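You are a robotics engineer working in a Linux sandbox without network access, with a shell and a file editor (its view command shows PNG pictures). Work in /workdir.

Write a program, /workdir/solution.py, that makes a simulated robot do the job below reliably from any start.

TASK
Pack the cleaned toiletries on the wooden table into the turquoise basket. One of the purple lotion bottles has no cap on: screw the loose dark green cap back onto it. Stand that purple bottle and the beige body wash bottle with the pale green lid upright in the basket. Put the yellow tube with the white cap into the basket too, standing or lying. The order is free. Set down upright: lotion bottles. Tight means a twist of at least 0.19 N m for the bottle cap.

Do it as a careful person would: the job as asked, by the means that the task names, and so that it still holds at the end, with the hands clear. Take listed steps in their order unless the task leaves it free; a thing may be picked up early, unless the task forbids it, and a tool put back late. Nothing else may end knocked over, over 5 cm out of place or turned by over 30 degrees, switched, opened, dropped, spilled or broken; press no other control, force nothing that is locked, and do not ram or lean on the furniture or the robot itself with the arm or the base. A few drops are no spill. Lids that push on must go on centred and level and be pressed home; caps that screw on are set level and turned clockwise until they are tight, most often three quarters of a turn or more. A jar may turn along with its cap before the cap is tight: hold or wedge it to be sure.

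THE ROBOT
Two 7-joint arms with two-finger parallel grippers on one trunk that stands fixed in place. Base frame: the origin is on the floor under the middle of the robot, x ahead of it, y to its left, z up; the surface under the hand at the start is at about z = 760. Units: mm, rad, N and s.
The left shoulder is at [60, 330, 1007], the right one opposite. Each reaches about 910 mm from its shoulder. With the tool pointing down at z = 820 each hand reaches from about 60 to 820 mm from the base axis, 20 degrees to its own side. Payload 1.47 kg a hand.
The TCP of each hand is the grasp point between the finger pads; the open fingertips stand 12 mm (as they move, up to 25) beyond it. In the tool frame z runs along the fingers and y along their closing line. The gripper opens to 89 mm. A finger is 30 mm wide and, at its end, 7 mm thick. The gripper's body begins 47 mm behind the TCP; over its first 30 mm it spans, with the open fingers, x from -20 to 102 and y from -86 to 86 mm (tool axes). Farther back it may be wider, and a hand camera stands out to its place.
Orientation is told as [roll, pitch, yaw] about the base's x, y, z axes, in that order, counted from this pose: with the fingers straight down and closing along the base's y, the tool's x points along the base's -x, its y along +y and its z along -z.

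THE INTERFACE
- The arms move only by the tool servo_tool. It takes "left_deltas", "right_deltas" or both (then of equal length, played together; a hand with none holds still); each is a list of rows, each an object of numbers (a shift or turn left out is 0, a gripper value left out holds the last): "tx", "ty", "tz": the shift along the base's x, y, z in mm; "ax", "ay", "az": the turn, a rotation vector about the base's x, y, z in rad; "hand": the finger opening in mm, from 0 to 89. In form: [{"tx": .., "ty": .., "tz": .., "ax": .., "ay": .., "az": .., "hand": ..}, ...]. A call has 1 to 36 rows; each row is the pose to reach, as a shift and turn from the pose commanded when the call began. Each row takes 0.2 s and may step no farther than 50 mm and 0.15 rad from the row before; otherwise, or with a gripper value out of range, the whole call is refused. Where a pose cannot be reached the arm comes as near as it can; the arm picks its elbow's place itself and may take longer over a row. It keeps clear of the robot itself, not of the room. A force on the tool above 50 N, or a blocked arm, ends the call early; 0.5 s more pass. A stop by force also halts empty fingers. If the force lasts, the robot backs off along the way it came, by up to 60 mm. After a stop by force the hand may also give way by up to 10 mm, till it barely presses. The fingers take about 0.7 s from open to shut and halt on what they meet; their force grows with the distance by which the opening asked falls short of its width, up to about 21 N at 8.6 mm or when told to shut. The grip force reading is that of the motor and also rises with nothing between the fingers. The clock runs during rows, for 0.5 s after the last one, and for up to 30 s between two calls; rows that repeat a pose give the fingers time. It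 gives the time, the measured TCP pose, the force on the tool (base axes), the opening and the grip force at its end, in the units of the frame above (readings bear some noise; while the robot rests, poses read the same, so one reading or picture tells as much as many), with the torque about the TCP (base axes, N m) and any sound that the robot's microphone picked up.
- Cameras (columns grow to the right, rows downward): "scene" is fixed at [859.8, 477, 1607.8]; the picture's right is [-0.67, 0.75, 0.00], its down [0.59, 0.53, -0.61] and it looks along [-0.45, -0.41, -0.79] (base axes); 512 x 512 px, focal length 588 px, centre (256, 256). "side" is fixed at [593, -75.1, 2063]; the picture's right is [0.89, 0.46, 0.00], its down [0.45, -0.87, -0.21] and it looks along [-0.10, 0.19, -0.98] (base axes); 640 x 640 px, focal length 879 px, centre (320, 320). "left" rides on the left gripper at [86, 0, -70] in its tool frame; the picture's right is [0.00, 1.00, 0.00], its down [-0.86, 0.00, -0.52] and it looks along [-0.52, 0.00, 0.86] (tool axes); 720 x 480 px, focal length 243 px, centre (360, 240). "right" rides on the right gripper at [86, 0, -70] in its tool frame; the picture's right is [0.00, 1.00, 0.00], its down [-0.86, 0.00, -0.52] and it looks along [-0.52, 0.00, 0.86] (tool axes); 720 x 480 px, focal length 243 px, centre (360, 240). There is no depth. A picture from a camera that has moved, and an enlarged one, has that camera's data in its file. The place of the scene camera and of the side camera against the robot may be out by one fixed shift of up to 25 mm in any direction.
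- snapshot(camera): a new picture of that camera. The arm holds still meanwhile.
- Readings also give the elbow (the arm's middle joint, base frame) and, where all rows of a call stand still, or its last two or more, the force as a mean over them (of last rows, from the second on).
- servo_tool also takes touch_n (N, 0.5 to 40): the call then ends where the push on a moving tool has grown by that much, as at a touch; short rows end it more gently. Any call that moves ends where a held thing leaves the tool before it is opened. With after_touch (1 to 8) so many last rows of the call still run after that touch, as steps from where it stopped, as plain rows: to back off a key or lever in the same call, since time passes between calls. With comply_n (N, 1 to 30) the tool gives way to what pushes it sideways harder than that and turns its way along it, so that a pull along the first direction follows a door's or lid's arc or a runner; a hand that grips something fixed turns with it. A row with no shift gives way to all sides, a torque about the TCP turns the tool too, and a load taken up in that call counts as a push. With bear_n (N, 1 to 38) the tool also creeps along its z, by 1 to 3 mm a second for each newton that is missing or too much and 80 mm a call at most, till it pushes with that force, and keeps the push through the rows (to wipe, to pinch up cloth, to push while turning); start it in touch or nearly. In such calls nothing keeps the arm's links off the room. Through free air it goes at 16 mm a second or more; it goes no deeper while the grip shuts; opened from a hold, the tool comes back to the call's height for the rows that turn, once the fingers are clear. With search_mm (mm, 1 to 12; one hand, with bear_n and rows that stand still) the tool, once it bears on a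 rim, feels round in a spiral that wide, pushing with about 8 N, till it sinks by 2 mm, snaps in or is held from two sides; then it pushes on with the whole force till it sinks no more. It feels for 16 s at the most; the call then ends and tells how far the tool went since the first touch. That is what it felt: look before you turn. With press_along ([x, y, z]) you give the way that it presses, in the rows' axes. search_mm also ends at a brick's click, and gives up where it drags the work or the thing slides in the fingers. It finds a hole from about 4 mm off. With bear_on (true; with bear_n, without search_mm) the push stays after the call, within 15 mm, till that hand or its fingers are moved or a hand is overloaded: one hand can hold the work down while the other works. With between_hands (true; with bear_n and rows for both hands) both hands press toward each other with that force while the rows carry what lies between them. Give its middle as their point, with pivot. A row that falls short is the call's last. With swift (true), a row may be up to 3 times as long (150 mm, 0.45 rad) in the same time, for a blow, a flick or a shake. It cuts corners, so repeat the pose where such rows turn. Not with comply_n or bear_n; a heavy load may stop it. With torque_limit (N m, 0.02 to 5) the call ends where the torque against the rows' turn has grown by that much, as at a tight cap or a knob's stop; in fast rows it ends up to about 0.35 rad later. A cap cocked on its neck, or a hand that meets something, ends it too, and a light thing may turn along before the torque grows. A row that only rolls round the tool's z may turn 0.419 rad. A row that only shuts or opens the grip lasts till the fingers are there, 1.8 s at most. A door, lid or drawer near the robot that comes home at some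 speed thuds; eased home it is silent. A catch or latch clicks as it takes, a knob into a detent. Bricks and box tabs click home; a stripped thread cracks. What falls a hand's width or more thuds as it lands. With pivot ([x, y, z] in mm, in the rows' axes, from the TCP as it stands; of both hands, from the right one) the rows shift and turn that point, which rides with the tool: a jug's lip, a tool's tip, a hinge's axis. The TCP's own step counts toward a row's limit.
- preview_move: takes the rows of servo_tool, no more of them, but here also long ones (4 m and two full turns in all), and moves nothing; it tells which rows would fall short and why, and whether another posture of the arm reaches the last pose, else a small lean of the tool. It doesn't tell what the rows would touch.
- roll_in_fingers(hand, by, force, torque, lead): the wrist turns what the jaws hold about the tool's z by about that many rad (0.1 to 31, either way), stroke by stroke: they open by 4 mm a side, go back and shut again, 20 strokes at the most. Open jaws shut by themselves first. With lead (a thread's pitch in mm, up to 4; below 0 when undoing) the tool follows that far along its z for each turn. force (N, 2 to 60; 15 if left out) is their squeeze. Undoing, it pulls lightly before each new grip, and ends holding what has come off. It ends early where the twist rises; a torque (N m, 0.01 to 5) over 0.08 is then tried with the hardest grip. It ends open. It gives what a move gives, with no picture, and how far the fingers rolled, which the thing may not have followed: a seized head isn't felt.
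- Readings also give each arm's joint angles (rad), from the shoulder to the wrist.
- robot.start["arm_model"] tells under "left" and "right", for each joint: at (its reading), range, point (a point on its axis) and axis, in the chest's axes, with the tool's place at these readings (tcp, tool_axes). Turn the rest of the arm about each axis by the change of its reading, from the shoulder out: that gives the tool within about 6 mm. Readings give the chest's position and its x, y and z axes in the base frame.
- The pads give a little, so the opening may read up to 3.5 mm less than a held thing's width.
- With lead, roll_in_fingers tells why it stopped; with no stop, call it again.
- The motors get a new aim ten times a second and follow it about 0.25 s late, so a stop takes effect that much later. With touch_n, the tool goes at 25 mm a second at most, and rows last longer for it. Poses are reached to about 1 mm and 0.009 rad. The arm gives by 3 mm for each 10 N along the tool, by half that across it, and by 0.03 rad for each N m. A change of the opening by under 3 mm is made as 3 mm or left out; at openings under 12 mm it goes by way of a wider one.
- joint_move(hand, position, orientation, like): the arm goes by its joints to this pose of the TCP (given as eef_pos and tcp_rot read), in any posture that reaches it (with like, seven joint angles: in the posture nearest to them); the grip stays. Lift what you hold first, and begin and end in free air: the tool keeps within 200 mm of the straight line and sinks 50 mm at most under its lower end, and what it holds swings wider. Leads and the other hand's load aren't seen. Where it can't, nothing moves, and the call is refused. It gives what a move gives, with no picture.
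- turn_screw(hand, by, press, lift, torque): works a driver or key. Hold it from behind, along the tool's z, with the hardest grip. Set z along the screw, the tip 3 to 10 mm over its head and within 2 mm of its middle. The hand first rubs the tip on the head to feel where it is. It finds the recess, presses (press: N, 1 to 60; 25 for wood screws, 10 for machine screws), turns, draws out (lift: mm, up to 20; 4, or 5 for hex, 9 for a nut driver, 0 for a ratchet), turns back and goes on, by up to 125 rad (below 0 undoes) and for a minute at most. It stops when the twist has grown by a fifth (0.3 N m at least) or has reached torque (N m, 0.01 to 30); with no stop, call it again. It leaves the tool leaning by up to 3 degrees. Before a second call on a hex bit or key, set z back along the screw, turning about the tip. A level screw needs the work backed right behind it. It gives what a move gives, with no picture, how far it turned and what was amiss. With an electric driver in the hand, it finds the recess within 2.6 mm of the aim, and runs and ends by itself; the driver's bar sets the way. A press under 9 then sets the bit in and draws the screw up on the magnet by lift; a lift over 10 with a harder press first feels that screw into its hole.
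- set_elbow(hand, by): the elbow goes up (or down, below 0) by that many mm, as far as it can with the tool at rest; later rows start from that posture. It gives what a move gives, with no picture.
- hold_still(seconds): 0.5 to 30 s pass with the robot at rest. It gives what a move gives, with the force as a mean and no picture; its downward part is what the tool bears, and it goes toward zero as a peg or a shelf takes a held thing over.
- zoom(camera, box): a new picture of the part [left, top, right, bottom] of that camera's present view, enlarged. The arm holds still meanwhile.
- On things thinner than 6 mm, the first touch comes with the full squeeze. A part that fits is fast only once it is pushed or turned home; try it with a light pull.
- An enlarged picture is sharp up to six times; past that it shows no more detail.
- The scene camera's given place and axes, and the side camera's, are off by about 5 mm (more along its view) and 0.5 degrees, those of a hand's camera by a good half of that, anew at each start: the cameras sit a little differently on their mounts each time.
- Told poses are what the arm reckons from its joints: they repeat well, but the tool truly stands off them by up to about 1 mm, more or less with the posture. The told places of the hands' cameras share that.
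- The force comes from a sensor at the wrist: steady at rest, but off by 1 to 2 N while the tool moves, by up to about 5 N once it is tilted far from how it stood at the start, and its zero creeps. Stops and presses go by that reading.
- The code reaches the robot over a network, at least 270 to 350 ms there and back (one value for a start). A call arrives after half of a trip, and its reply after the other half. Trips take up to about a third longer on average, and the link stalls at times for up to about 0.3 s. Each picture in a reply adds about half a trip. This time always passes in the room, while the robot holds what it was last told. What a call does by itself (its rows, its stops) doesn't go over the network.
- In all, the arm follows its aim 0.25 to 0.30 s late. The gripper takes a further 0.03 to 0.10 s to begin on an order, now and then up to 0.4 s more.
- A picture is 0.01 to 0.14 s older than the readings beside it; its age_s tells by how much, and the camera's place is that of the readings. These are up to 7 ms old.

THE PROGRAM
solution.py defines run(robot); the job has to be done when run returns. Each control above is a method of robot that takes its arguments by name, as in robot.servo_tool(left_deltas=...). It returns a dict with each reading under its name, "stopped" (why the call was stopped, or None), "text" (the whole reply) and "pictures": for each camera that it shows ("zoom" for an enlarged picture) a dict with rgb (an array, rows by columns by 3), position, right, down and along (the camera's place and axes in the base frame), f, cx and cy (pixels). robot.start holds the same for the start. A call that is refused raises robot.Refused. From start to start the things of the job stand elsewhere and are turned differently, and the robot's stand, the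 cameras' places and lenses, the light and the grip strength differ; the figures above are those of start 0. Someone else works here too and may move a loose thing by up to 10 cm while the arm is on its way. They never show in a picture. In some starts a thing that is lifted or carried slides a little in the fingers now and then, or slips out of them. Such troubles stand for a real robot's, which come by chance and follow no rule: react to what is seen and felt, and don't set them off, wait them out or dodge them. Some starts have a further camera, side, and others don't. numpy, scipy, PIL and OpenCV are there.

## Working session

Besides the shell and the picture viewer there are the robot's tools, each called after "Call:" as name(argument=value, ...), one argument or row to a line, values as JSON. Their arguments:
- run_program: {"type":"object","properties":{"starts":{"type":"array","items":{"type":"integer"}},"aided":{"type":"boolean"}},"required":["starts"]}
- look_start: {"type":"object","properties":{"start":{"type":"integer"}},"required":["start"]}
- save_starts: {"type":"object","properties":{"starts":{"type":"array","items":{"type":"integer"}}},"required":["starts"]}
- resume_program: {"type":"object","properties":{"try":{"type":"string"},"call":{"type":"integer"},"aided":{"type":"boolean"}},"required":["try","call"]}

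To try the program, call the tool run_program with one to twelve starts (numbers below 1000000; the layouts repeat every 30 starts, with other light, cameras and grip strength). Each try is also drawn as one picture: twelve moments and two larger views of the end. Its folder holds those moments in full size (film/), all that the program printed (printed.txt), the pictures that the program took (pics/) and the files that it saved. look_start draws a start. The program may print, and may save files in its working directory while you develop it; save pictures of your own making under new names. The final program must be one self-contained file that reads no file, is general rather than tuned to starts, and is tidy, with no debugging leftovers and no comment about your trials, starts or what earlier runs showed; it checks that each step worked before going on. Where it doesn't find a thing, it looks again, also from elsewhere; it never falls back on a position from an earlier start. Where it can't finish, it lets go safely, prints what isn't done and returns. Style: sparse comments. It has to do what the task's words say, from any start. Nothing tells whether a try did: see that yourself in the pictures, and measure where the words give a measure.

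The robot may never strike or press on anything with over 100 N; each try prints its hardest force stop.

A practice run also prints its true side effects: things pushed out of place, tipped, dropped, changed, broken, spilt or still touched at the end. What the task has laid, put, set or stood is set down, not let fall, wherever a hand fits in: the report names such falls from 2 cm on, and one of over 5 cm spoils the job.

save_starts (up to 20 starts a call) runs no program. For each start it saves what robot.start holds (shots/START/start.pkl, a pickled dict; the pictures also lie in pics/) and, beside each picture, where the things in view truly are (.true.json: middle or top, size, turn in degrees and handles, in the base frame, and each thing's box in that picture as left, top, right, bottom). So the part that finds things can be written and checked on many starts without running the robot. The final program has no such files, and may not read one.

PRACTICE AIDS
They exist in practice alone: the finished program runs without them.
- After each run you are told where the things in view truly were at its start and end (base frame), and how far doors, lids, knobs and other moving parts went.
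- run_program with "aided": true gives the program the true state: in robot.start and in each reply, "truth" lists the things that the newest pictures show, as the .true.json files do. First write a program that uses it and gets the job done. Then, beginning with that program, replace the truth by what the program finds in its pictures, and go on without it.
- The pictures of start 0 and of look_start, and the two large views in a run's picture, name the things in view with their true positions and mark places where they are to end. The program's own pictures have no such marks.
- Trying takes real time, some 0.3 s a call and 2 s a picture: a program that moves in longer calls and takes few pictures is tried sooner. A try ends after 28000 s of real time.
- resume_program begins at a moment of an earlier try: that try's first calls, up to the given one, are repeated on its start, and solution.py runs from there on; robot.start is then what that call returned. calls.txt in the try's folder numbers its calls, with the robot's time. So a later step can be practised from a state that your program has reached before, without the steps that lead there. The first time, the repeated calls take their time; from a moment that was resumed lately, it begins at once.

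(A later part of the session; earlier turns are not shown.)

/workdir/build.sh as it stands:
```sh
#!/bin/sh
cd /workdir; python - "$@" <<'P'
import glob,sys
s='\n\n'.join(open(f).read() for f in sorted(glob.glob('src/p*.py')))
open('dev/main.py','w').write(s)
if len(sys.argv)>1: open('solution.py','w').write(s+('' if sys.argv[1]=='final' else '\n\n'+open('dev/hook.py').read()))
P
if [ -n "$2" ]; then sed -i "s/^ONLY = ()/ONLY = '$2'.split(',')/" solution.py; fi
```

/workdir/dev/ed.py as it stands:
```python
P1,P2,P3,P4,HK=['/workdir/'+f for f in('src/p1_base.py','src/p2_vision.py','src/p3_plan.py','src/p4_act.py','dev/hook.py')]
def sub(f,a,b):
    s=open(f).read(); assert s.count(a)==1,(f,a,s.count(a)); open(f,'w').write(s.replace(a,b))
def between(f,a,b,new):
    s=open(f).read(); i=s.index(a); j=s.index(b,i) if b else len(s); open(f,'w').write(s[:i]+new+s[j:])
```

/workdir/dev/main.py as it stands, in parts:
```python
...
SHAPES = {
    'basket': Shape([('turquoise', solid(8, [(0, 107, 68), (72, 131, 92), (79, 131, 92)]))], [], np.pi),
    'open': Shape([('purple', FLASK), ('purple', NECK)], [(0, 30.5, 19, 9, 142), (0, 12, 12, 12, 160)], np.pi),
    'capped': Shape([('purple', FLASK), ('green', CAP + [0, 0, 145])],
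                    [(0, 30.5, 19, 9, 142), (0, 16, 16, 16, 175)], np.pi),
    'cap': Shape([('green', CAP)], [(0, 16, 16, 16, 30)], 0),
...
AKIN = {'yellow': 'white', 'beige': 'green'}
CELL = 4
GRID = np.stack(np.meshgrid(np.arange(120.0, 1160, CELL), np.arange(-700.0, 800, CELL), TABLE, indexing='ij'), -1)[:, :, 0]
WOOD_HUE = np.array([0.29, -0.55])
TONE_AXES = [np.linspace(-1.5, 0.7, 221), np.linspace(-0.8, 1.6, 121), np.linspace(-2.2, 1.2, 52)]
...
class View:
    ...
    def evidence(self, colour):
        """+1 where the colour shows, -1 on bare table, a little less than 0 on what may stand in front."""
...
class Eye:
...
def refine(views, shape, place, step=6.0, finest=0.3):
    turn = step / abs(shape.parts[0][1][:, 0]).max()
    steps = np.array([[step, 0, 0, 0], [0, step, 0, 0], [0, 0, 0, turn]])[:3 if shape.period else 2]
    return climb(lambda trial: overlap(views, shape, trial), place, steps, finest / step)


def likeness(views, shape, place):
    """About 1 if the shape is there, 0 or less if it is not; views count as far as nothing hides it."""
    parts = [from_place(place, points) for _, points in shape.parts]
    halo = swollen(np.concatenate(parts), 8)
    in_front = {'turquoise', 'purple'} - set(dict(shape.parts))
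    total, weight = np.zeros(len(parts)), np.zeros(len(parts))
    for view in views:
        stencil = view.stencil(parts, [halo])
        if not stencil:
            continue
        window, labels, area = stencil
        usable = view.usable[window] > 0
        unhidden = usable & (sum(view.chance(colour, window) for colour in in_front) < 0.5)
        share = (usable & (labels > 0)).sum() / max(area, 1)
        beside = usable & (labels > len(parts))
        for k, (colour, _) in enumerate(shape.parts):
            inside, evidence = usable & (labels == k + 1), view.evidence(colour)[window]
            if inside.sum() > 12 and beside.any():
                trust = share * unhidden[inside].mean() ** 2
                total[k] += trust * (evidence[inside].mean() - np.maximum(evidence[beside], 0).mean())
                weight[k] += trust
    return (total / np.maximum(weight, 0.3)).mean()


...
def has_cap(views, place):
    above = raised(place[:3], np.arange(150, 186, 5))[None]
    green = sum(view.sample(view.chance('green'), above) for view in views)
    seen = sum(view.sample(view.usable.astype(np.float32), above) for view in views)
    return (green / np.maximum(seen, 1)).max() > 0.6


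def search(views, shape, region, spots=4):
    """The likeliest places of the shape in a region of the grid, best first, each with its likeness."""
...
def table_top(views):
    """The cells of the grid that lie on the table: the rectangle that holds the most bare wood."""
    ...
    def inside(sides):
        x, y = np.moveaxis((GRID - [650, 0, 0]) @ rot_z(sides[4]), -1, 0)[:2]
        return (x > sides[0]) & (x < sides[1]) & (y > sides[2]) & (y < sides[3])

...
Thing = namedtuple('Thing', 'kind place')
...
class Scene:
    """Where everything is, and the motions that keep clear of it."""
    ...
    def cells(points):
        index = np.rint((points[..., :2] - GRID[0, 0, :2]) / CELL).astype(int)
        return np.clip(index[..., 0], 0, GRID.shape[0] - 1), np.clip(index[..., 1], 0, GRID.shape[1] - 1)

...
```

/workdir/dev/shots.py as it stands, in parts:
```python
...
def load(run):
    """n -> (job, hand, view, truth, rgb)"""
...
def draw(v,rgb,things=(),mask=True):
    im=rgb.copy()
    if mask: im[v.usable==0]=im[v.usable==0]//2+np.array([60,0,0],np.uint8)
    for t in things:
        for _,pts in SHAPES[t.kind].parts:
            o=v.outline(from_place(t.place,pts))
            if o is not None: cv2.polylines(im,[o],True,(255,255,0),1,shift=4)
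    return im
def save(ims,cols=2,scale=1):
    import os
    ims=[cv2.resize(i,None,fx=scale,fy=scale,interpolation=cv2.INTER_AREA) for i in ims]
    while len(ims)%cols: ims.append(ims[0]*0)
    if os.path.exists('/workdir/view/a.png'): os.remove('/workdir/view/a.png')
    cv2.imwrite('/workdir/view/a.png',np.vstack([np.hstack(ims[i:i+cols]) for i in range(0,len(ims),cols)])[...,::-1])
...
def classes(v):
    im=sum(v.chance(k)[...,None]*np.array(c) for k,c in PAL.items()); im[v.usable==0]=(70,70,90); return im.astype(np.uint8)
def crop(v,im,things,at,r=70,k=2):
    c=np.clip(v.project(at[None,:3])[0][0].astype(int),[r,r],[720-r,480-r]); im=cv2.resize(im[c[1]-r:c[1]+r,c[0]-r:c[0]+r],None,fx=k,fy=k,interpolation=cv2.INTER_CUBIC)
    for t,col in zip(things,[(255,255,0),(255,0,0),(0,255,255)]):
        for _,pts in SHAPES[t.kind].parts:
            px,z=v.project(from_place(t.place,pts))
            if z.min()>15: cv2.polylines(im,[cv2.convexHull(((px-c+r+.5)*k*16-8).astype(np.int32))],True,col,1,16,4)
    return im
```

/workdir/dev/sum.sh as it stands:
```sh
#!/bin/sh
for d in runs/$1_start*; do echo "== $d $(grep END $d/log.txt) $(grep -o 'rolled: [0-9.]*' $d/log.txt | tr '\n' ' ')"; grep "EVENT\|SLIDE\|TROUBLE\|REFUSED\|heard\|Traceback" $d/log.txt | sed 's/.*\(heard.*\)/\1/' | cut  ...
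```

Call:
run_program(
  starts=[26,27,28,29,32,60,61,63,64,65],
  aided=true,
)

```text
start 26: the program ran to its end; ended at 374 s after 147 calls; force stops 0; side effects: none; picture: runs/017_start26/film.png
truly, at the start (base frame, mm): slim lotion bottle middle [652.0, -150.0, 840.0], turned 147.0 degrees; basket top [476.0, 137.0, 764.0], turned -84.0 degrees; body wash bottle middle [255.0, -106.0, 821.0], turned -30.0 degrees; sun lotion tube middle [741.0, 103.0, 774.0], turned 19.0 degrees; plastic basket middle [476.0, 137.0, 800.0], turned -84.0 degrees; body wash bottle lid middle [255.0, -106.0, 889.0], turned to -0.0 degrees (shut 0.0, open 150.0); bottle cap middle [390.0, -100.0, 775.0], turned -90.0 degrees; wipes pack flap middle [427.0, -353.0, 797.0], turned to -0.0 degrees (shut 0.0, open 176.0); wet wipe middle [428.0, -358.0, 783.0], its own corners [[508.0, -292.0, 783.0], [330.0, -322.0, 783.0], [337.0, -359.0, 784.0], [514.0, -329.0, 784.0]], 66% lying open; wipes pack middle [427.0, -353.0, 778.0], turned -170.0 degrees; bottle cap middle [840.0, -247.0, 932.0], turned -90.0 degrees; shampoo bottle lid middle [854.0, -66.0, 915.0], turned to -0.0 degrees (shut 0.0, open 150.0); tall lotion bottle middle [840.0, -247.0, 846.0], turned -90.0 degrees
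truly, at the end (base frame, mm): slim lotion bottle middle [499.0, 200.0, 843.0], turned 108.0 degrees; basket top [476.0, 137.0, 764.0], turned -84.0 degrees; body wash bottle middle [451.0, 76.0, 824.0], turned 106.0 degrees; sun lotion tube middle [477.0, 137.0, 777.0], turned 36.0 degrees; plastic basket middle [476.0, 137.0, 800.0], turned -84.0 degrees; bottle cap middle [499.0, 200.0, 923.0], turned 95.0 degrees; wipes pack flap middle [427.0, -353.0, 797.0], turned to -0.0 degrees (shut 0.0, open 176.0); wet wipe middle [428.0, -358.0, 783.0], its own corners [[508.0, -292.0, 783.0], [330.0, -322.0, 783.0], [337.0, -359.0, 784.0], [514.0, -329.0, 784.0]], 66% lying open; wipes pack middle [427.0, -353.0, 778.0], turned -170.0 degrees; body wash bottle lid middle [451.0, 76.0, 892.0], turned to -0.0 degrees (shut 0.0, open 150.0); sponge middle [550.0, 570.0, 776.0]
truly, parts that move: body wash bottle lid turns from 0 (shut) to 150 (open) degrees: -0 at the start, -0 to -0 on the way, -0 at the end; wipes pack flap turns from 0 (shut) to 176 (open) degrees: -0 at the start, -0 to -0 on the way, -0 at the end; shampoo bottle lid turns from 0 (shut) to 150 (open) degrees: -0 at the start, -0 to -0 on the way, -0 at the end
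Looking again: the tube was not seen where it belongs
All is packed, and the cap is tight.

start 27: the program ran to its end; ended at 390 s after 159 calls; force stops 0; side effects: none; picture: runs/017_start27/film.png
truly, at the start (base frame, mm): slim lotion bottle middle [710.0, -249.0, 840.0], turned -178.0 degrees; basket top [751.0, 229.0, 764.0], turned 46.0 degrees; body wash bottle middle [653.0, -22.0, 821.0], turned -175.0 degrees; sun lotion tube middle [884.0, -20.0, 774.0], turned 134.0 degrees; plastic basket middle [751.0, 229.0, 800.0], turned 46.0 degrees; bottle cap middle [590.0, -150.0, 775.0], turned -90.0 degrees; body wash bottle lid middle [653.0, -22.0, 889.0], turned to -0.0 degrees (shut 0.0, open 150.0); wipes pack flap middle [627.0, -403.0, 797.0], turned to -0.0 degrees (shut 0.0, open 176.0); wet wipe middle [628.0, -408.0, 783.0], its own corners [[708.0, -342.0, 783.0], [530.0, -372.0, 783.0], [537.0, -409.0, 784.0], [714.0, -379.0, 784.0]], 66% lying open; wipes pack middle [627.0, -404.0, 778.0], turned -170.0 degrees
truly, at the end (base frame, mm): slim lotion bottle middle [730.0, 166.0, 843.0], turned 32.0 degrees; basket top [751.0, 229.0, 764.0], turned 46.0 degrees; body wash bottle middle [765.0, 298.0, 824.0], turned -133.0 degrees; sun lotion tube middle [752.0, 230.0, 777.0], turned 107.0 degrees; plastic basket middle [751.0, 229.0, 800.0], turned 46.0 degrees; wipes pack flap middle [627.0, -403.0, 797.0], turned to -0.0 degrees (shut 0.0, open 176.0)
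truly, parts that move: body wash bottle lid turns from 0 (shut) to 150 (open) degrees: -0 at the start, -0 to -0 on the way, -0 at the end; wipes pack flap turns from 0 (shut) to 176 (open) degrees: -0 at the start, -0 to -0 on the way, -0 at the end; shampoo bottle lid turns from 0 (shut) to 150 (open) degrees: -0 at the start, -0 to -0 on the way, -0 at the end; soap pump slides from 0 (shut) to 13 (open) mm: -0 at the start, -0 to -0 on the way, -0 at the end
Looking again: the tube was not seen where it belongs
All is packed, and the cap is tight.

start 28: the program ran to its end; ended at 225 s after 97 calls; force stops 0; side effects: none; picture: runs/017_start28/film.png
truly, at the start (base frame, mm): slim lotion bottle middle [555.0, 23.0, 840.0], turned -24.0 degrees; basket top [749.0, 165.0, 764.0], turned 69.0 degrees; body wash bottle middle [651.0, -36.0, 821.0], turned -166.0 degrees; sun lotion tube middle [671.0, -160.0, 774.0], turned -83.0 degrees; plastic basket middle [749.0, 165.0, 800.0], turned 69.0 degrees; bottle cap middle [490.0, -150.0, 775.0], turned -90.0 degrees; body wash bottle lid middle [651.0, -36.0, 889.0], turned to -0.0 degrees (shut 0.0, open 150.0); tube cap middle [609.0, -166.0, 780.0], turned -83.0 degrees
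truly, at the end (base frame, mm): slim lotion bottle middle [555.0, 23.0, 840.0], turned -24.0 degrees; basket top [749.0, 165.0, 764.0], turned 69.0 degrees; body wash bottle middle [738.0, 233.0, 824.0], turned -107.0 degrees; sun lotion tube middle [769.0, 182.0, 777.0], turned -50.0 degrees; plastic basket middle [749.0, 165.0, 800.0], turned 69.0 degrees; wipes pack flap middle [527.0, -403.0, 797.0], turned to -0.0 degrees (shut 0.0, open 176.0); wet wipe middle [528.0, -408.0, 783.0], its own corners [[608.0, -342.0, 783.0], [430.0, -372.0, 783.0], [437.0, -409.0, 784.0], [614.0, -379.0, 784.0]], 66% lying open; wipes pack middle [527.0, -403.0, 778.0], turned -170.0 degrees
truly, parts that move: body wash bottle lid turns from 0 (shut) to 150 (open) degrees: -0 at the start, -0 to -0 on the way, -0 at the end; wipes pack flap turns from 0 (shut) to 176 (open) degrees: -0 at the start, -0 to -0 on the way, -0 at the end; shampoo bottle lid turns from 0 (shut) to 150 (open) degrees: -0 at the start, -0 to -0 on the way, -0 at the end; soap pump slides from 0 (shut) to 13 (open) mm: -0 at the start, -0 to -0 on the way, -0 at the end
Looking again: the cap is not where it was
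Not done: cap, bottle

start 29: the program ran to its end; ended at 401 s after 169 calls; force stops 0; side effects: none; picture: runs/017_start29/film.png
truly, at the start (base frame, mm): slim lotion bottle middle [722.0, -22.0, 840.0], turned 3.0 degrees; basket top [698.0, 217.0, 764.0], turned 62.0 degrees; body wash bottle middle [424.0, -62.0, 821.0], turned 116.0 degrees; sun lotion tube middle [913.0, -146.0, 774.0], turned 52.0 degrees; plastic basket middle [698.0, 217.0, 800.0], turned 62.0 degrees; body wash bottle lid middle [424.0, -62.0, 889.0], turned to -0.0 degrees (shut 0.0, open 150.0); bottle cap middle [540.0, -200.0, 775.0], turned -90.0 degrees
truly, at the end (base frame, mm): slim lotion bottle middle [697.0, 149.0, 843.0], turned 45.0 degrees; basket top [698.0, 217.0, 764.0], turned 62.0 degrees; body wash bottle middle [698.0, 285.0, 824.0], turned -146.0 degrees; sun lotion tube middle [697.0, 218.0, 777.0], turned 123.0 degrees; plastic basket middle [698.0, 217.0, 800.0], turned 62.0 degrees; wipes pack flap middle [577.0, -453.0, 797.0], turned to -0.0 degrees (shut 0.0, open 176.0); wet wipe middle [578.0, -458.0, 783.0], its own corners [[658.0, -392.0, 783.0], [480.0, -422.0, 783.0], [487.0, -459.0, 784.0], [664.0, -429.0, 784.0]], 66% lying open; wipes pack middle [577.0, -454.0, 778.0], turned -170.0 degrees
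truly, parts that move: body wash bottle lid turns from 0 (shut) to 150 (open) degrees: -0 at the start, -0 to -0 on the way, -0 at the end; wipes pack flap turns from 0 (shut) to 176 (open) degrees: -0 at the start, -0 to -0 on the way, -0 at the end; shampoo bottle lid turns from 0 (shut) to 150 (open) degrees: -0 at the start, -0 to -0 on the way, -0 at the end; soap pump slides from 0 (shut) to 13 (open) mm: -0 at the start, -0 to -0 on the way, -0 at the end
All is packed, and the cap is tight.

start 32: the program ran to its end; ended at 364 s after 149 calls; force stops 0; side effects: none; picture: runs/017_start32/film.png
truly, at the start (base frame, mm): slim lotion bottle middle [738.0, -123.0, 840.0], turned 176.0 degrees; basket top [811.0, 278.0, 764.0], turned 110.0 degrees; body wash bottle middle [443.0, 170.0, 821.0], turned -53.0 degrees; sun lotion tube middle [750.0, -286.0, 774.0], turned -22.0 degrees; plastic basket middle [811.0, 278.0, 800.0], turned 110.0 degrees; body wash bottle lid middle [443.0, 170.0, 889.0], turned to -0.0 degrees (shut 0.0, open 150.0); bottle cap middle [540.0, -150.0, 775.0], turned -90.0 degrees
truly, at the end (base frame, mm): slim lotion bottle middle [807.0, 342.0, 843.0], turned -29.0 degrees; basket top [811.0, 278.0, 764.0], turned 110.0 degrees; body wash bottle middle [819.0, 210.0, 824.0], turned 173.0 degrees; sun lotion tube middle [805.0, 282.0, 777.0], turned 66.0 degrees; plastic basket middle [811.0, 278.0, 800.0], turned 110.0 degrees; wipes pack flap middle [577.0, -403.0, 797.0], turned to -0.0 degrees (shut 0.0, open 176.0); wet wipe middle [578.0, -408.0, 783.0], its own corners [[658.0, -342.0, 783.0], [480.0, -372.0, 783.0], [487.0, -409.0, 784.0], [664.0, -379.0, 784.0]], 66% lying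 open; wipes pack middle [577.0, -404.0, 778.0], turned -170.0 degrees
truly, parts that move: body wash bottle lid turns from 0 (shut) to 150 (open) degrees: -0 at the start, -0 to -0 on the way, -0 at the end; wipes pack flap turns from 0 (shut) to 176 (open) degrees: -0 at the start, -0 to -0 on the way, -0 at the end; shampoo bottle lid turns from 0 (shut) to 150 (open) degrees: -0 at the start, -0 to -0 on the way, -0 at the end; soap pump slides from 0 (shut) to 13 (open) mm: -0 at the start, -0 to -0 on the way, -0 at the end
All is packed, and the cap is tight.

start 60: the program ran to its end; ended at 297 s after 121 calls; force stops 0; side effects: none; picture: runs/017_start60/film.png
truly, at the start (base frame, mm): slim lotion bottle middle [654.0, 1.0, 840.0], turned -61.0 degrees; basket top [606.0, 342.0, 764.0], turned -73.0 degrees; body wash bottle middle [530.0, 90.0, 821.0], turned -55.0 degrees; sun lotion tube middle [652.0, 154.0, 774.0], turned 154.0 degrees; plastic basket middle [606.0, 342.0, 800.0], turned -73.0 degrees; body wash bottle lid middle [530.0, 90.0, 889.0], turned to -0.0 degrees (shut 0.0, open 150.0); bottle cap middle [540.0, -100.0, 775.0], turned -90.0 degrees; wipes pack flap middle [577.0, -353.0, 797.0], turned to -0.0 degrees (shut 0.0, open 176.0); wet wipe middle [578.0, -358.0, 783.0], its own corners [[658.0, -292.0, 783.0], [480.0, -322.0, 783.0], [487.0, -359.0, 784.0], [664.0, -329.0, 784.0]], 66% lying open; wipes pack middle [577.0, -354.0, 778.0], turned -170.0 degrees; tube cap middle [680.0, 209.0, 780.0], turned 154.0 degrees
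truly, at the end (base frame, mm): slim lotion bottle middle [643.0, 273.0, 843.0], turned 16.0 degrees; basket top [606.0, 343.0, 764.0], turned -73.0 degrees; body wash bottle middle [559.0, 387.0, 824.0], turned -85.0 degrees; sun lotion tube middle [610.0, 352.0, 777.0], turned 167.0 degrees; plastic basket middle [606.0, 343.0, 800.0], turned -73.0 degrees; body wash bottle lid middle [559.0, 387.0, 892.0], turned to -0.0 degrees (shut 0.0, open 150.0); bottle cap middle [643.0, 273.0, 923.0], turned -7.0 degrees; wipes pack flap middle [577.0, -353.0, 797.0], turned to -0.0 degrees (shut 0.0, open 176.0); wet wipe middle [578.0, -358.0, 783.0], its own corners [[658.0, -292.0, 783.0], [480.0, -322.0, 783.0], [487.0, -359.0, 784.0], [664.0, -329.0, 784.0]], 66% lying open; wipes pack middle [577.0, -354.0, 778.0], turned -170.0 degrees
truly, parts that move: body wash bottle lid turns from 0 (shut) to 150 (open) degrees: -0 at the start, -0 to -0 on the way, -0 at the end; wipes pack flap turns from 0 (shut) to 176 (open) degrees: -0 at the start, -0 to -0 on the way, -0 at the end; shampoo bottle lid turns from 0 (shut) to 150 (open) degrees: -0 at the start, -0 to -0 on the way, -0 at the end
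All is packed, and the cap is tight.

start 61: the program ran to its end; ended at 443 s after 181 calls; force stops 0; side effects: none; picture: runs/017_start61/film.png
truly, at the start (base frame, mm): slim lotion bottle middle [619.0, -48.0, 840.0], turned -3.0 degrees; basket top [659.0, 327.0, 764.0], turned -137.0 degrees; body wash bottle middle [422.0, -117.0, 821.0], turned 86.0 degrees; sun lotion tube middle [815.0, -231.0, 774.0], turned 29.0 degrees; plastic basket middle [659.0, 327.0, 800.0], turned -137.0 degrees; body wash bottle lid middle [422.0, -117.0, 889.0], turned to -0.0 degrees (shut 0.0, open 150.0); bottle cap middle [490.0, -100.0, 775.0], turned -90.0 degrees; wipes pack flap middle [527.0, -353.0, 797.0], turned to -0.0 degrees (shut 0.0, open 176.0); wet wipe middle [528.0, -358.0, 783.0], its own corners [[608.0, -292.0, 783.0], [430.0, -322.0, 783.0], [437.0, -359.0, 784.0], [614.0, -329.0, 784.0]], 66% lying open; wipes pack middle [527.0, -354.0, 778.0], turned -170.0 degrees
truly, at the end (base frame, mm): slim lotion bottle middle [638.0, 266.0, 843.0], turned -156.0 degrees; basket top [659.0, 327.0, 764.0], turned -137.0 degrees; body wash bottle middle [682.0, 389.0, 824.0], turned -171.0 degrees; sun lotion tube middle [657.0, 327.0, 777.0], turned 105.0 degrees; plastic basket middle [659.0, 327.0, 800.0], turned -137.0 degrees; wipes pack flap middle [527.0, -353.0, 797.0], turned to -0.0 degrees (shut 0.0, open 176.0); bottle cap middle [638.0, 266.0, 923.0], turned 1.0 degrees; wet wipe middle [528.0, -358.0, 783.0], its own corners [[608.0, -292.0, 783.0], [430.0, -322.0, 783.0], [437.0, -359.0, 784.0], [614.0, -329.0, 784.0]], 66% lying open; wipes pack middle [527.0, -354.0, 778.0], turned -170.0 degrees; body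 wash bottle lid middle [682.0, 389.0, 892.0], turned to -0.0 degrees (shut 0.0, open 150.0)
truly, parts that move: body wash bottle lid turns from 0 (shut) to 150 (open) degrees: -0 at the start, -0 to -0 on the way, -0 at the end; wipes pack flap turns from 0 (shut) to 176 (open) degrees: -0 at the start, -0 to -0 on the way, -0 at the end; shampoo bottle lid turns from 0 (shut) to 150 (open) degrees: -0 at the start, -0 to -0 on the way, -0 at the end
Looking again: servo_tool was refused: row 1 steps farther than a row can; nothing moved
All is packed, and the cap is tight.

start 63: the program ran to its end; ended at 428 s after 174 calls; force stops 0; side effects: none; picture: runs/017_start63/film.png
truly, at the start (base frame, mm): slim lotion bottle middle [665.0, 17.0, 840.0], turned 39.0 degrees; basket top [761.0, 240.0, 764.0], turned -117.0 degrees; body wash bottle middle [441.0, -5.0, 821.0], turned 151.0 degrees; sun lotion tube middle [757.0, -51.0, 774.0], turned -7.0 degrees; plastic basket middle [761.0, 240.0, 800.0], turned -117.0 degrees; body wash bottle lid middle [441.0, -5.0, 889.0], turned to -0.0 degrees (shut 0.0, open 150.0); bottle cap middle [540.0, -100.0, 775.0], turned -90.0 degrees
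truly, at the end (base frame, mm): slim lotion bottle middle [745.0, 176.0, 843.0], turned -179.0 degrees; basket top [761.0, 240.0, 764.0], turned -117.0 degrees; body wash bottle middle [771.0, 302.0, 824.0], turned -161.0 degrees; sun lotion tube middle [755.0, 238.0, 777.0], turned -74.0 degrees; plastic basket middle [761.0, 240.0, 800.0], turned -117.0 degrees; wipes pack flap middle [577.0, -353.0, 797.0], turned to -0.0 degrees (shut 0.0, open 176.0); wet wipe middle [578.0, -358.0, 783.0], its own corners [[658.0, -292.0, 783.0], [480.0, -322.0, 783.0], [487.0, -359.0, 784.0], [664.0, -329.0, 784.0]], 66% lying open; wipes pack middle [577.0, -354.0, 778.0], turned -170.0 degrees
truly, parts that move: body wash bottle lid turns from 0 (shut) to 150 (open) degrees: -0 at the start, -0 to -0 on the way, -0 at the end; wipes pack flap turns from 0 (shut) to 176 (open) degrees: -0 at the start, -0 to -0 on the way, -0 at the end; shampoo bottle lid turns from 0 (shut) to 150 (open) degrees: -0 at the start, -0 to -0 on the way, -0 at the end; soap pump slides from 0 (shut) to 13 (open) mm: -0 at the start, -0 to -0 on the way, -0 at the end
Looking again: the tube was not seen where it belongs
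All is packed, and the cap is tight.

start 64: the program ran to its end; ended at 334 s after 129 calls; force stops 0; side effects: none; picture: runs/017_start64/film.png
truly, at the start (base frame, mm): slim lotion bottle middle [762.0, 5.0, 840.0], turned 57.0 degrees; basket top [799.0, 235.0, 764.0], turned 178.0 degrees; body wash bottle middle [486.0, -11.0, 821.0], turned 153.0 degrees; sun lotion tube middle [697.0, -154.0, 774.0], turned 51.0 degrees; plastic basket middle [799.0, 235.0, 800.0], turned 178.0 degrees; body wash bottle lid middle [486.0, -11.0, 889.0], turned to -0.0 degrees (shut 0.0, open 150.0); bottle cap middle [540.0, -200.0, 775.0], turned -90.0 degrees; wipes pack flap middle [577.0, -453.0, 797.0], turned to -0.0 degrees (shut 0.0, open 176.0); wet wipe middle [578.0, -458.0, 783.0], its own corners [[658.0, -392.0, 783.0], [480.0, -422.0, 783.0], [487.0, -459.0, 784.0], [664.0, -429.0, 784.0]], 66% lying open; wipes pack middle [577.0, -454.0, 778.0], turned -170.0 degrees; tube cap middle [745.0, -193.0, 780.0], turned 51.0 degrees
truly, at the end (base frame, mm): slim lotion bottle middle [858.0, 262.0, 843.0], turned 178.0 degrees; basket top [799.0, 235.0, 764.0], turned 178.0 degrees; body wash bottle middle [737.0, 201.0, 824.0], turned -177.0 degrees; sun lotion tube middle [805.0, 228.0, 777.0], turned 59.0 degrees; plastic basket middle [799.0, 235.0, 800.0], turned 178.0 degrees; wipes pack flap middle [577.0, -453.0, 797.0], turned to -0.0 degrees (shut 0.0, open 176.0); wet wipe middle [578.0, -458.0, 783.0], its own corners [[658.0, -392.0, 783.0], [480.0, -422.0, 783.0], [487.0, -459.0, 784.0], [664.0, -429.0, 784.0]], 66% lying open; wipes pack middle [577.0, -454.0, 778.0], turned -170.0 degrees
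truly, parts that move: body wash bottle lid turns from 0 (shut) to 150 (open) degrees: -0 at the start, -0 to -0 on the way, -0 at the end; wipes pack flap turns from 0 (shut) to 176 (open) degrees: -0 at the start, -0 to -0 on the way, -0 at the end; shampoo bottle lid turns from 0 (shut) to 150 (open) degrees: -0 at the start, -0 to -0 on the way, -0 at the end; soap pump slides from 0 (shut) to 13 (open) mm: -0 at the start, -0 to -0 on the way, -0 at the end
All is packed, and the cap is tight.

start 65: the program ran to its end; ended at 316 s after 129 calls; force stops 0; side effects: none; picture: runs/017_start65/film.png
truly, at the start (base frame, mm): slim lotion bottle middle [588.0, 34.0, 840.0], turned 173.0 degrees; basket top [665.0, 224.0, 764.0], turned -145.0 degrees; body wash bottle middle [585.0, -179.0, 821.0], turned 155.0 degrees; sun lotion tube middle [795.0, -216.0, 774.0], turned 143.0 degrees; plastic basket middle [665.0, 224.0, 800.0], turned -145.0 degrees; body wash bottle lid middle [585.0, -179.0, 889.0], turned to -0.0 degrees (shut 0.0, open 150.0); bottle cap middle [490.0, -200.0, 775.0], turned -90.0 degrees
truly, at the end (base frame, mm): slim lotion bottle middle [715.0, 279.0, 843.0], turned -52.0 degrees; basket top [665.0, 224.0, 764.0], turned -145.0 degrees; body wash bottle middle [695.0, 200.0, 824.0], turned -143.0 degrees; sun lotion tube middle [631.0, 207.0, 777.0], turned 156.0 degrees; plastic basket middle [665.0, 224.0, 800.0], turned -145.0 degrees; wipes pack flap middle [527.0, -453.0, 797.0], turned to -0.0 degrees (shut 0.0, open 176.0); wet wipe middle [528.0, -458.0, 783.0], its own corners [[608.0, -392.0, 783.0], [430.0, -422.0, 783.0], [437.0, -459.0, 784.0], [614.0, -429.0, 784.0]], 66%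 lying open; wipes pack middle [527.0, -454.0, 778.0], turned -170.0 degrees
truly, parts that move: body wash bottle lid turns from 0 (shut) to 150 (open) degrees: -0 at the start, -0 to -0 on the way, -0 at the end; wipes pack flap turns from 0 (shut) to 176 (open) degrees: -0 at the start, -0 to -0 on the way, -0 at the end; shampoo bottle lid turns from 0 (shut) to 150 (open) degrees: -0 at the start, -0 to -0 on the way, -0 at the end
All is packed, and the cap is tight.
```

```bash
cd /workdir && dev/sum.sh 017; grep -n "survey\|TROUBLE\|T cap\|EVENT\|observe.*cap" runs/017_start28/log.txt | cut -c1-250; echo; grep -B8 -A3 REFUSED runs/017_start61/log.txt | cut -c1-200; cat dev/shots.py
```

```text
== runs/017_start26 END {'t': 372.9, 'n': 147} cpu 21 rolled: 5.794 
 SLIDE wash [-0.9 -0.3 4.1 0. ];!!! TROUBLE the tube was not seen where it belongs;
== runs/017_start27 END {'t': 389.5, 'n': 159} cpu 24 rolled: 5.986 
 SLIDE bottle [-0.2 -2.6 1.1 0. ];!!! TROUBLE the tube was not seen where it belongs;
== runs/017_start28 END {'t': 224.1, 'n': 97} cpu 45 
!!! TROUBLE the cap is not where it was;
== runs/017_start29 END {'t': 400.6, 'n': 169} cpu 21 rolled: 6.231 
 EVENT tube moved by 5 -15; EVENT tube moved by -16 1;
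== runs/017_start32 END {'t': 363.9, 'n': 149} cpu 17 rolled: 5.969 

== runs/017_start60 END {'t': 297.0, 'n': 121} cpu 15 rolled: 5.986 

== runs/017_start61 END {'t': 442.7, 'n': 180} cpu 25 rolled: 6.144 
!!! TROUBLE servo_tool was refused: row 1 steps farther than a row can; nothing moved;REFUSED servo_tool servo_tool was refused: row 1 steps farther than a row can; nothing moved; SLIDE bottle [-4.8 -0.4 3.6 -1. ]; SLIDE bottle [-4. 0.5 3.1 1. ];
== runs/017_start63 END {'t': 427.7, 'n': 174} cpu 35 rolled: 5.969 
!!! TROUBLE the tube was not seen where it belongs;
== runs/017_start64 END {'t': 334.0, 'n': 129} cpu 15 rolled: 5.969 

== runs/017_start65 END {'t': 316.2, 'n': 129} cpu 15 rolled: 5.969 
 SLIDE wash [0.3 0.2 4.4 1. ];
5:      T cap 490 -150 775 -90 0
14:  > survey basket(750 164 69) e(0.6 -1.2 0) open(556 23 -25) e(0.7 0.1 -1) wash(652 -36 13) e(0.6 0.3 -1) tube(672 -160 -174) e(0.9 0.5 -1) cap(394 816 0) e(-96.4 966.3 -0) off [[-0.5, -3.2, 3.6], [-1.1, 0.2, 7.1]] [5.9s]
68:  > observe #52 MOVED basket(750 165 69) e(1.1 -0.2 0) open(556 23 -25) e(0.7 0.1 -1) wash(742 229 41) e(4.3 -4.3 -32) tube(770 183 -141) e(0.9 1.0 -1) cap(394 816 0) e(-96.4 966.3 -0) [0.1s]
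73:  > observe #55  cap(394 816 0) e(-96.4 966.3 -0) [0.1s]
75:!!! TROUBLE the cap is not where it was
98:  > survey basket(750 165 68) e(0.9 -0.1 -1) open(556 23 153) e(1.0 -0.2 -3) wash(738 230 70) e(0.5 -3.1 -3) tube(767 182 -139) e(-2.3 0.0 1) off [[-0.5, -3.1, 2.9], [-1.2, -0.1, 6.4]] [34.7s]

88 202s servo r  (584.0 5.6 903.1 97 45) o36.8 F [-0.2, -0.1, -1.6] M [0.07, -0.04, -0.07]  ['right hand out of reach, approached as far as the arm can: row 4 (row 4: the arm is stretched; short by 3.
      T bottle 584 11 872 95 0
89 204s servo r  (584.2 5.8 903.6 97 45) o36.8 F [-0.2, -0.2, -1.6] M [0.07, -0.04, -0.07]  ['right hand out of reach, approached as far as the arm can: row 1 (row 1: the arm is stretched; short by 3.
  > observe #90  basket(658 326 43) e(-0.5 -0.7 0) [0.1s]
91 205s servo r {'touch_n': 4} (583.0 6.0 903.5 98 45) o36.8 F [-0.4, 0.0, -1.6] M [0.07, -0.06, -0.08]  ['right hand out of reach, approached as far as the arm can: row 1 (row 1: the arm is stretched
92 207s servo r {'touch_n': 2.5} (579.3 6.3 900.2 99 45) o36.8 F [-0.2, 0.0, -1.7] M [0.08, -0.03, -0.07]  ['right hand out of reach, approached as far as the arm can: row 3 (row 3: the arm is stretch
      T bottle 579 11 869 97 0
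!!! TROUBLE servo_tool was refused: row 1 steps farther than a row can; nothing moved
REFUSED servo_tool servo_tool was refused: row 1 steps farther than a row can; nothing moved
93 208s servo r {'touch_n': 4} (579.5 6.2 901.0 99 45) o36.8 F [-0.3, 0.3, -1.6] M [0.02, -0.05, -0.06]  
94 213s servo r {'touch_n': 2.5} (579.2 6.1 871.6 99 45) o36.8 F [-0.1, -0.6, -0.4] M [0.1, -0.03, -0.06] TOUCH 
      T bottle 579 11 840 97 0
import sys,pickle; sys.path.insert(0,'/workdir/dev')
from main import *
import main
TB=colour_tables()
class FakeArms(Arms):
    def __init__(s,reading,pic,h): s.reading,s.pic,s.h=reading,pic,h
    def call(s,control,**a): return {'pictures':{s.h:s.pic}}
def load(run):
    """n -> (job, hand, view, truth, rgb)"""
    out={}; eyes={h:Eye(TB) for h in HANDS}; r=np.load('/workdir/runs/%s/room.npz'%run); sc0=Scene(); sc0.set_room(r['table'],r['heights'])
    S=pickle.load(open('/workdir/runs/%s/shots.pkl'%run,'rb'))
    for (n,h,p,reading,T),things,held,off in S:
        p=dict(p); p['rgb']=cv2.imdecode(p['rgb'],1)
        for k in eyes: eyes[k].offset=S[min(7,len(S)-1)][3][k] if not off[k].any() else off[k]
        j=Job.__new__(Job); j.arms=FakeArms(reading,p,h); j.eyes=eyes; import copy; j.scene=copy.copy(sc0)
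        j.scene.things={k:Thing(*t) for k,t in things.items()}; j.held={k:(nm,Grasp(*g)) for k,(nm,g) in held.items()}
        j.kinds={k:upright(t.kind) for k,t in j.scene.things.items()}; j.kinds.setdefault('tube','tube'); j.strange=None; j.sights={}; j.tight=j.kinds.get('bottle')=='capped'
        out[n]=(j,h,j.look(h),T,p['rgb'])
    return out
def tplace(T,name,inside=None):
    x,y,z,yaw,tilt=T[name]; base={'bottle':840,'wash':821,'tube':774,'basket':800,'cap':775}[name]
    return np.array([x,y,760+z-base,rad(yaw-90*(name=='tube'))])
def draw(v,rgb,things=(),mask=True):
    im=rgb.copy()
    if mask: im[v.usable==0]=im[v.usable==0]//2+np.array([60,0,0],np.uint8)
    for t in things:
        for _,pts in SHAPES[t.kind].parts:
            o=v.outline(from_place(t.place,pts))
            if o is not None: cv2.polylines(im,[o],True,(255,255,0),1,shift=4)
    return im
def save(ims,cols=2,scale=1):
    import os
    ims=[cv2.resize(i,None,fx=scale,fy=scale,interpolation=cv2.INTER_AREA) for i in ims]
    while len(ims)%cols: ims.append(ims[0]*0)
    if os.path.exists('/workdir/view/a.png'): os.remove('/workdir/view/a.png')
    cv2.imwrite('/workdir/view/a.png',np.vstack([np.hstack(ims[i:i+cols]) for i in range(0,len(ims),cols)])[...,::-1])
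PAL=dict(wood=(150,100,60),white=(255,255,255),yellow=(230,230,0),purple=(160,0,200),turquoise=(0,220,220),green=(0,200,0),beige=(255,160,160),other=(0,0,0))
def classes(v):
    im=sum(v.chance(k)[...,None]*np.array(c) for k,c in PAL.items()); im[v.usable==0]=(70,70,90); return im.astype(np.uint8)
def crop(v,im,things,at,r=70,k=2):
    c=np.clip(v.project(at[None,:3])[0][0].astype(int),[r,r],[720-r,480-r]); im=cv2.resize(im[c[1]-r:c[1]+r,c[0]-r:c[0]+r],None,fx=k,fy=k,interpolation=cv2.INTER_CUBIC)
    for t,col in zip(things,[(255,255,0),(255,0,0),(0,255,255)]):
        for _,pts in SHAPES[t.kind].parts:
            px,z=v.project(from_place(t.place,pts))
            if z.min()>15: cv2.polylines(im,[cv2.convexHull(((px-c+r+.5)*k*16-8).astype(np.int32))],True,col,1,16,4)
    return im
```

```bash
cd /workdir/dev && cat > t28.py <<'E'
from shots import *
S=load('017_start28'); ks=list(S)[:6]
ims=[]
for n in ks:
    j,h,v,T,rgb=S[n]
    ims.append(draw(v,rgb,[Thing('cap',np.array([490,-150,760,0.])),Thing('cap',np.array([394,816,760,0.]))]))
save(ims,3,0.7)
views=[S[n][2] for n in ks]
for p in ([490,-150,760,0.],[394,816,760,0.]):
    p=np.array(p); q=refine(views,SHAPES['cap'],p); print(q.round(1),likeness(views,SHAPES['cap'],q),[round(likeness([v],SHAPES['cap'],q),2) for v in views])
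table=table_top(views); print(GRID[table].min(0),GRID[table].max(0))
print([(round(s,2),p.round()) for s,p in search(views,SHAPES['cap'],table)])
cr=[]
for n in ks:
    j,h,v,T,rgb=S[n]; p=np.array([490,-150,775,0.])
    cr+= [crop(v,rgb,[],p,30,4),crop(v,classes(v),[],p,30,4)]
cv2.imwrite('/workdir/view/b.png',np.vstack([np.hstack(cr[0::2]),np.hstack(cr[1::2])])[...,::-1])
E
python t28.py; sed -n '/^86 /,/^92 /p' ../runs/017_start61/log.txt | cut -c1-420; grep -n "transfer bottle" ../runs/017_start61/log.txt
```

```text
[ 490.  -150.4  760.     0. ] 0.3973073501989682 [np.float64(0.57), np.float64(0.26), np.float64(0.14), np.float64(0.68), np.float64(0.66), np.float64(0.31)]
[393.2 840.4 760.    0. ] -0.29709987337322835 [np.float64(0.0), np.float64(0.0), np.float64(0.0), np.float64(0.0), np.float64(-0.82), np.float64(0.23)]
[ 300. -600.  760.] [1044.  796.  760.]
[(np.float64(0.4), array([ 490., -150.,  760.,    0.])), (np.float64(0.17), array([986., 706., 760.,   0.])), (np.float64(0.08), array([ 665., -666.,  760.,    0.])), (np.float64(0.04), array([ 320., -613.,  760.,    0.]))]
86 198s servo r  (601.5 -24.4 903.0 40 45) o36.8 F [-0.6, 0.2, -1.8] M [0.04, -0.12, -0.04]  
      T bottle 605 -21 871 38 1
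87 201s servo r  (589.5 -2.6 902.7 82 45) o36.8 F [-0.1, 0.1, -1.8] M [0.06, -0.05, -0.04]  
      T bottle 590 2 871 80 1
88 202s servo r  (584.0 5.6 903.1 97 45) o36.8 F [-0.2, -0.1, -1.6] M [0.07, -0.04, -0.07]  ['right hand out of reach, approached as far as the arm can: row 4 (row 4: the arm is stretched; short by 3.0 mm and 0.087 rad)']
      T bottle 584 11 872 95 0
89 204s servo r  (584.2 5.8 903.6 97 45) o36.8 F [-0.2, -0.2, -1.6] M [0.07, -0.04, -0.07]  ['right hand out of reach, approached as far as the arm can: row 1 (row 1: the arm is stretched; short by 3.0 mm and 0.087 rad)']
  > observe #90  basket(658 326 43) e(-0.5 -0.7 0) [0.1s]
91 205s servo r {'touch_n': 4} (583.0 6.0 903.5 98 45) o36.8 F [-0.4, 0.0, -1.6] M [0.07, -0.06, -0.08]  ['right hand out of reach, approached as far as the arm can: row 1 (row 1: the arm is stretched; short by 3.0 mm and 0.087 rad)']
92 207s servo r {'touch_n': 2.5} (579.3 6.3 900.2 99 45) o36.8 F [-0.2, 0.0, -1.7] M [0.08, -0.03, -0.07]  ['right hand out of reach, approached as far as the arm can: row 3 (row 3: the arm is stretched; short by 4.0 mm and 0.035 rad)']
104:  > transfer bottle r c1/18 x-6 z111 h0 t45 o65 ->(570,30,134) lift32 [0.0s]
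144:  > transfer bottle l c2/15 x6 z111 h180 t45 o65 ->(570,30,120) lift32 [0.0s]
202:  > transfer bottle l c1/3 x6 z111 h180 t45 o65 ->(639,267,-152) lift148 [0.0s]
```

View /workdir/view/a.png

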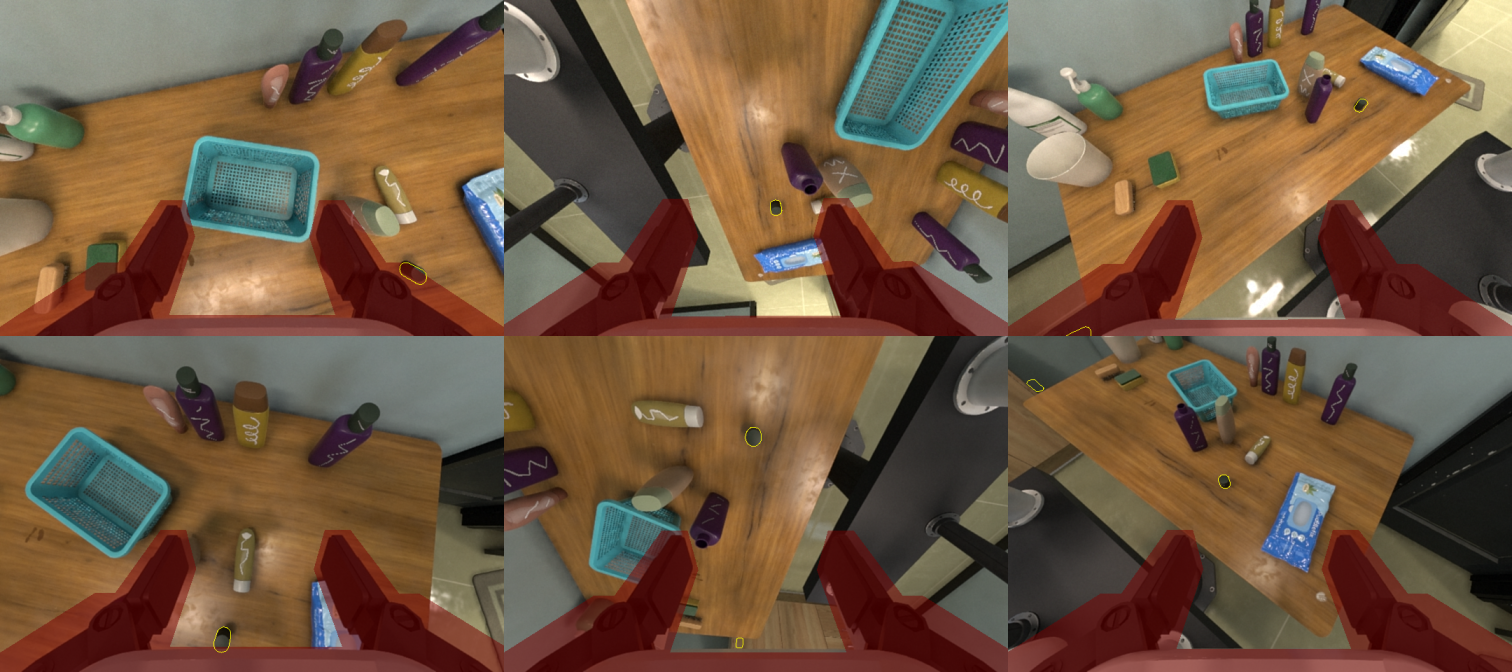

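View /workdir/view/b.png

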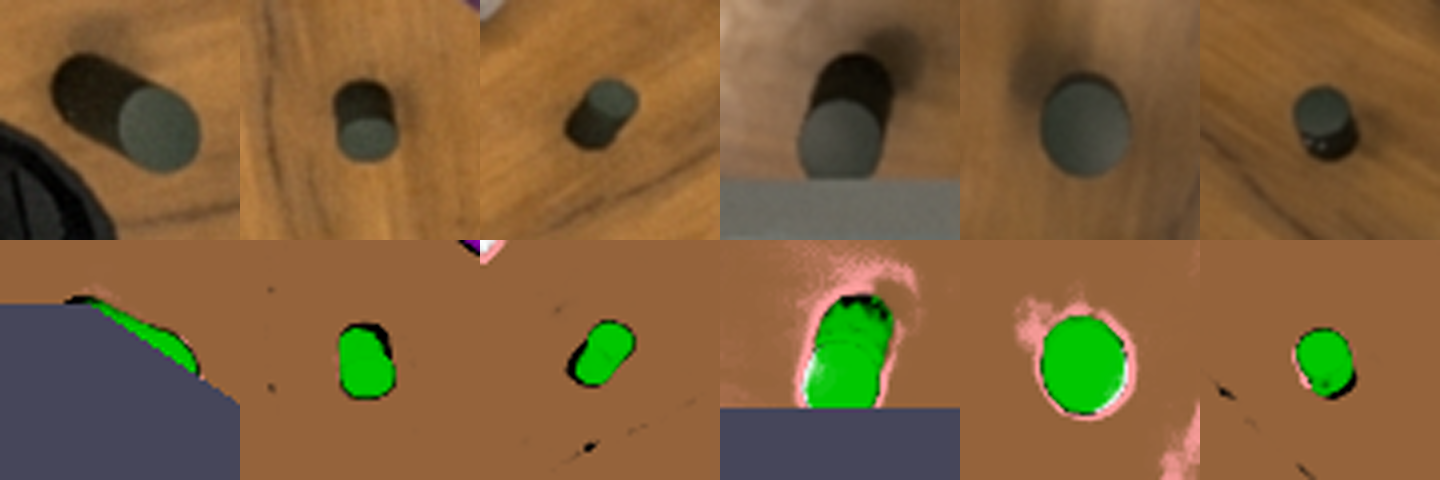

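```bash
cd /workdir/dev && python - <<'E'
from ed import *
sub(P2,"""            inside, evidence = usable & (labels == k + 1), view.evidence(colour)[window]
            if inside.sum() > 12 and beside.any():""","""            inside, evidence = usable & ndimage.binary_erosion(labels == k + 1, iterations=ERODE) if ERODE else usable & (labels == k + 1), view.evidence(colour)[window]
            if inside.sum() > 12 and beside.any():""")
sub(P2,"CELL = 4\n","CELL = 4\nERODE = 0\n")
E
cd .. && ./build.sh && cd dev && cat > tscore.py <<'E'
from shots import *
import glob,os
for d in sys.argv[1:]:
    S=load(os.path.basename(d)); ks=list(S)[:6]; views=[S[n][2] for n in ks]; T=S[ks[-1]][3]
    table=table_top(views); out=[]; on=ndimage.binary_erosion(table,iterations=3)
    for name,kind in (('cap','cap'),('tube','tube'),('wash','wash'),('bottle','open')):
        main.ERODE=0; f=search(views,SHAPES[kind],table); s=''
        for e in (0,1):
            main.ERODE=e; r=[(likeness(views,SHAPES[kind],p),p) for _,p in f if on[Scene.cells(p)] and not (kind=='open' and has_cap(views,p))]
            good=[a for a,p in r if name in T and np.hypot(*(p[:2]-T[name][:2]))<15]; bad=[a for a,p in r if not(name in T and np.hypot(*(p[:2]-T[name][:2]))<15)]
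            s+=' %.2f/%.2f'%(max(good,default=-1),max(bad,default=0))
        out.append(name[0]+s)
    print(os.path.basename(d),' | '.join(out),flush=True)
E
(python tscore.py ../runs/016_start* > /tmp/s1.txt & python tscore.py ../runs/017_start* > /tmp/s2.txt; wait); cat /tmp/s1.txt /tmp/s2.txt
```

```text
016_start11 c 0.49/0.00 0.66/0.00 | t 0.56/0.26 0.66/0.27 | w 0.61/-0.05 0.69/-0.04 | b 0.67/0.00 0.72/0.00
016_start12 c 0.43/0.00 0.62/0.00 | t 0.65/0.31 0.78/0.32 | w 0.68/0.01 0.76/0.02 | b 0.70/0.01 0.75/0.02
016_start13 c 0.54/0.00 0.70/0.00 | t 0.70/0.29 0.82/0.30 | w 0.64/0.01 0.73/0.03 | b 0.63/0.00 0.67/0.00
016_start14 c 0.56/0.19 0.72/0.20 | t 0.61/0.38 0.71/0.39 | w 0.65/0.00 0.69/0.00 | b 0.62/0.00 0.68/0.00
016_start15 c 0.45/0.00 0.64/0.00 | t 0.67/0.32 0.79/0.31 | w 0.62/0.00 0.70/0.00 | b 0.66/0.00 0.70/0.00
016_start17 c 0.47/0.00 0.64/0.00 | t 0.56/0.38 0.65/0.37 | w 0.63/0.04 0.71/0.06 | b 0.77/0.00 0.83/0.00
016_start19 c 0.46/0.16 0.64/0.23 | t 0.74/0.26 0.84/0.29 | w 0.62/0.05 0.69/0.06 | b 0.75/0.22 0.80/0.22
016_start24 c 0.37/0.11 0.56/0.15 | t 0.68/0.00 0.81/0.00 | w 0.72/0.10 0.80/0.12 | b 0.69/0.00 0.74/0.00
016_start25 c 0.48/0.00 0.65/0.00 | t 0.69/0.39 0.81/0.42 | w 0.68/0.05 0.76/0.06 | b 0.59/0.00 0.62/0.00
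016_start9 c 0.45/0.00 0.58/0.00 | t 0.52/0.35 0.65/0.36 | w 0.67/0.00 0.75/0.00 | b 0.59/0.00 0.64/0.00
017_start26 c 0.41/0.00 0.60/0.00 | t 0.68/0.00 0.79/0.00 | w 0.66/0.10 0.70/0.12 | b 0.66/0.00 0.71/0.00
017_start27 c 0.51/0.00 0.68/0.00 | t 0.69/0.29 0.82/0.31 | w 0.74/0.00 0.81/0.00 | b 0.76/0.00 0.80/0.00
017_start28 c 0.40/0.17 0.58/0.22 | t 0.64/0.36 0.73/0.37 | w 0.75/0.08 0.82/0.10 | b 0.73/0.00 0.79/0.00
017_start29 c 0.49/0.00 0.68/0.00 | t 0.63/0.34 0.74/0.36 | w 0.59/-0.01 0.69/0.01 | b 0.73/0.00 0.78/0.00
017_start32 c 0.43/0.00 0.60/0.00 | t 0.62/0.21 0.72/0.23 | w 0.51/0.00 0.59/0.00 | b 0.66/0.00 0.71/0.00
017_start60 c 0.40/0.00 0.58/0.00 | t 0.76/0.32 0.84/0.31 | w 0.70/0.00 0.78/0.00 | b 0.67/0.00 0.74/0.00
017_start61 c 0.50/0.18 0.67/0.19 | t 0.67/0.00 0.80/0.00 | w 0.52/0.10 0.59/0.11 | b 0.66/0.00 0.73/0.00
017_start63 c 0.44/0.00 0.63/0.00 | t 0.73/0.00 0.85/0.00 | w 0.74/0.12 0.82/0.13 | b 0.68/0.00 0.73/0.00
017_start64 c 0.53/0.00 0.70/0.00 | t 0.71/0.36 0.84/0.37 | w 0.76/0.00 0.84/0.00 | b 0.70/0.00 0.76/0.00
017_start65 c 0.43/0.00 0.60/0.00 | t 0.61/0.44 0.74/0.46 | w 0.71/0.00 0.79/0.00 | b 0.71/0.00 0.73/0.00
```

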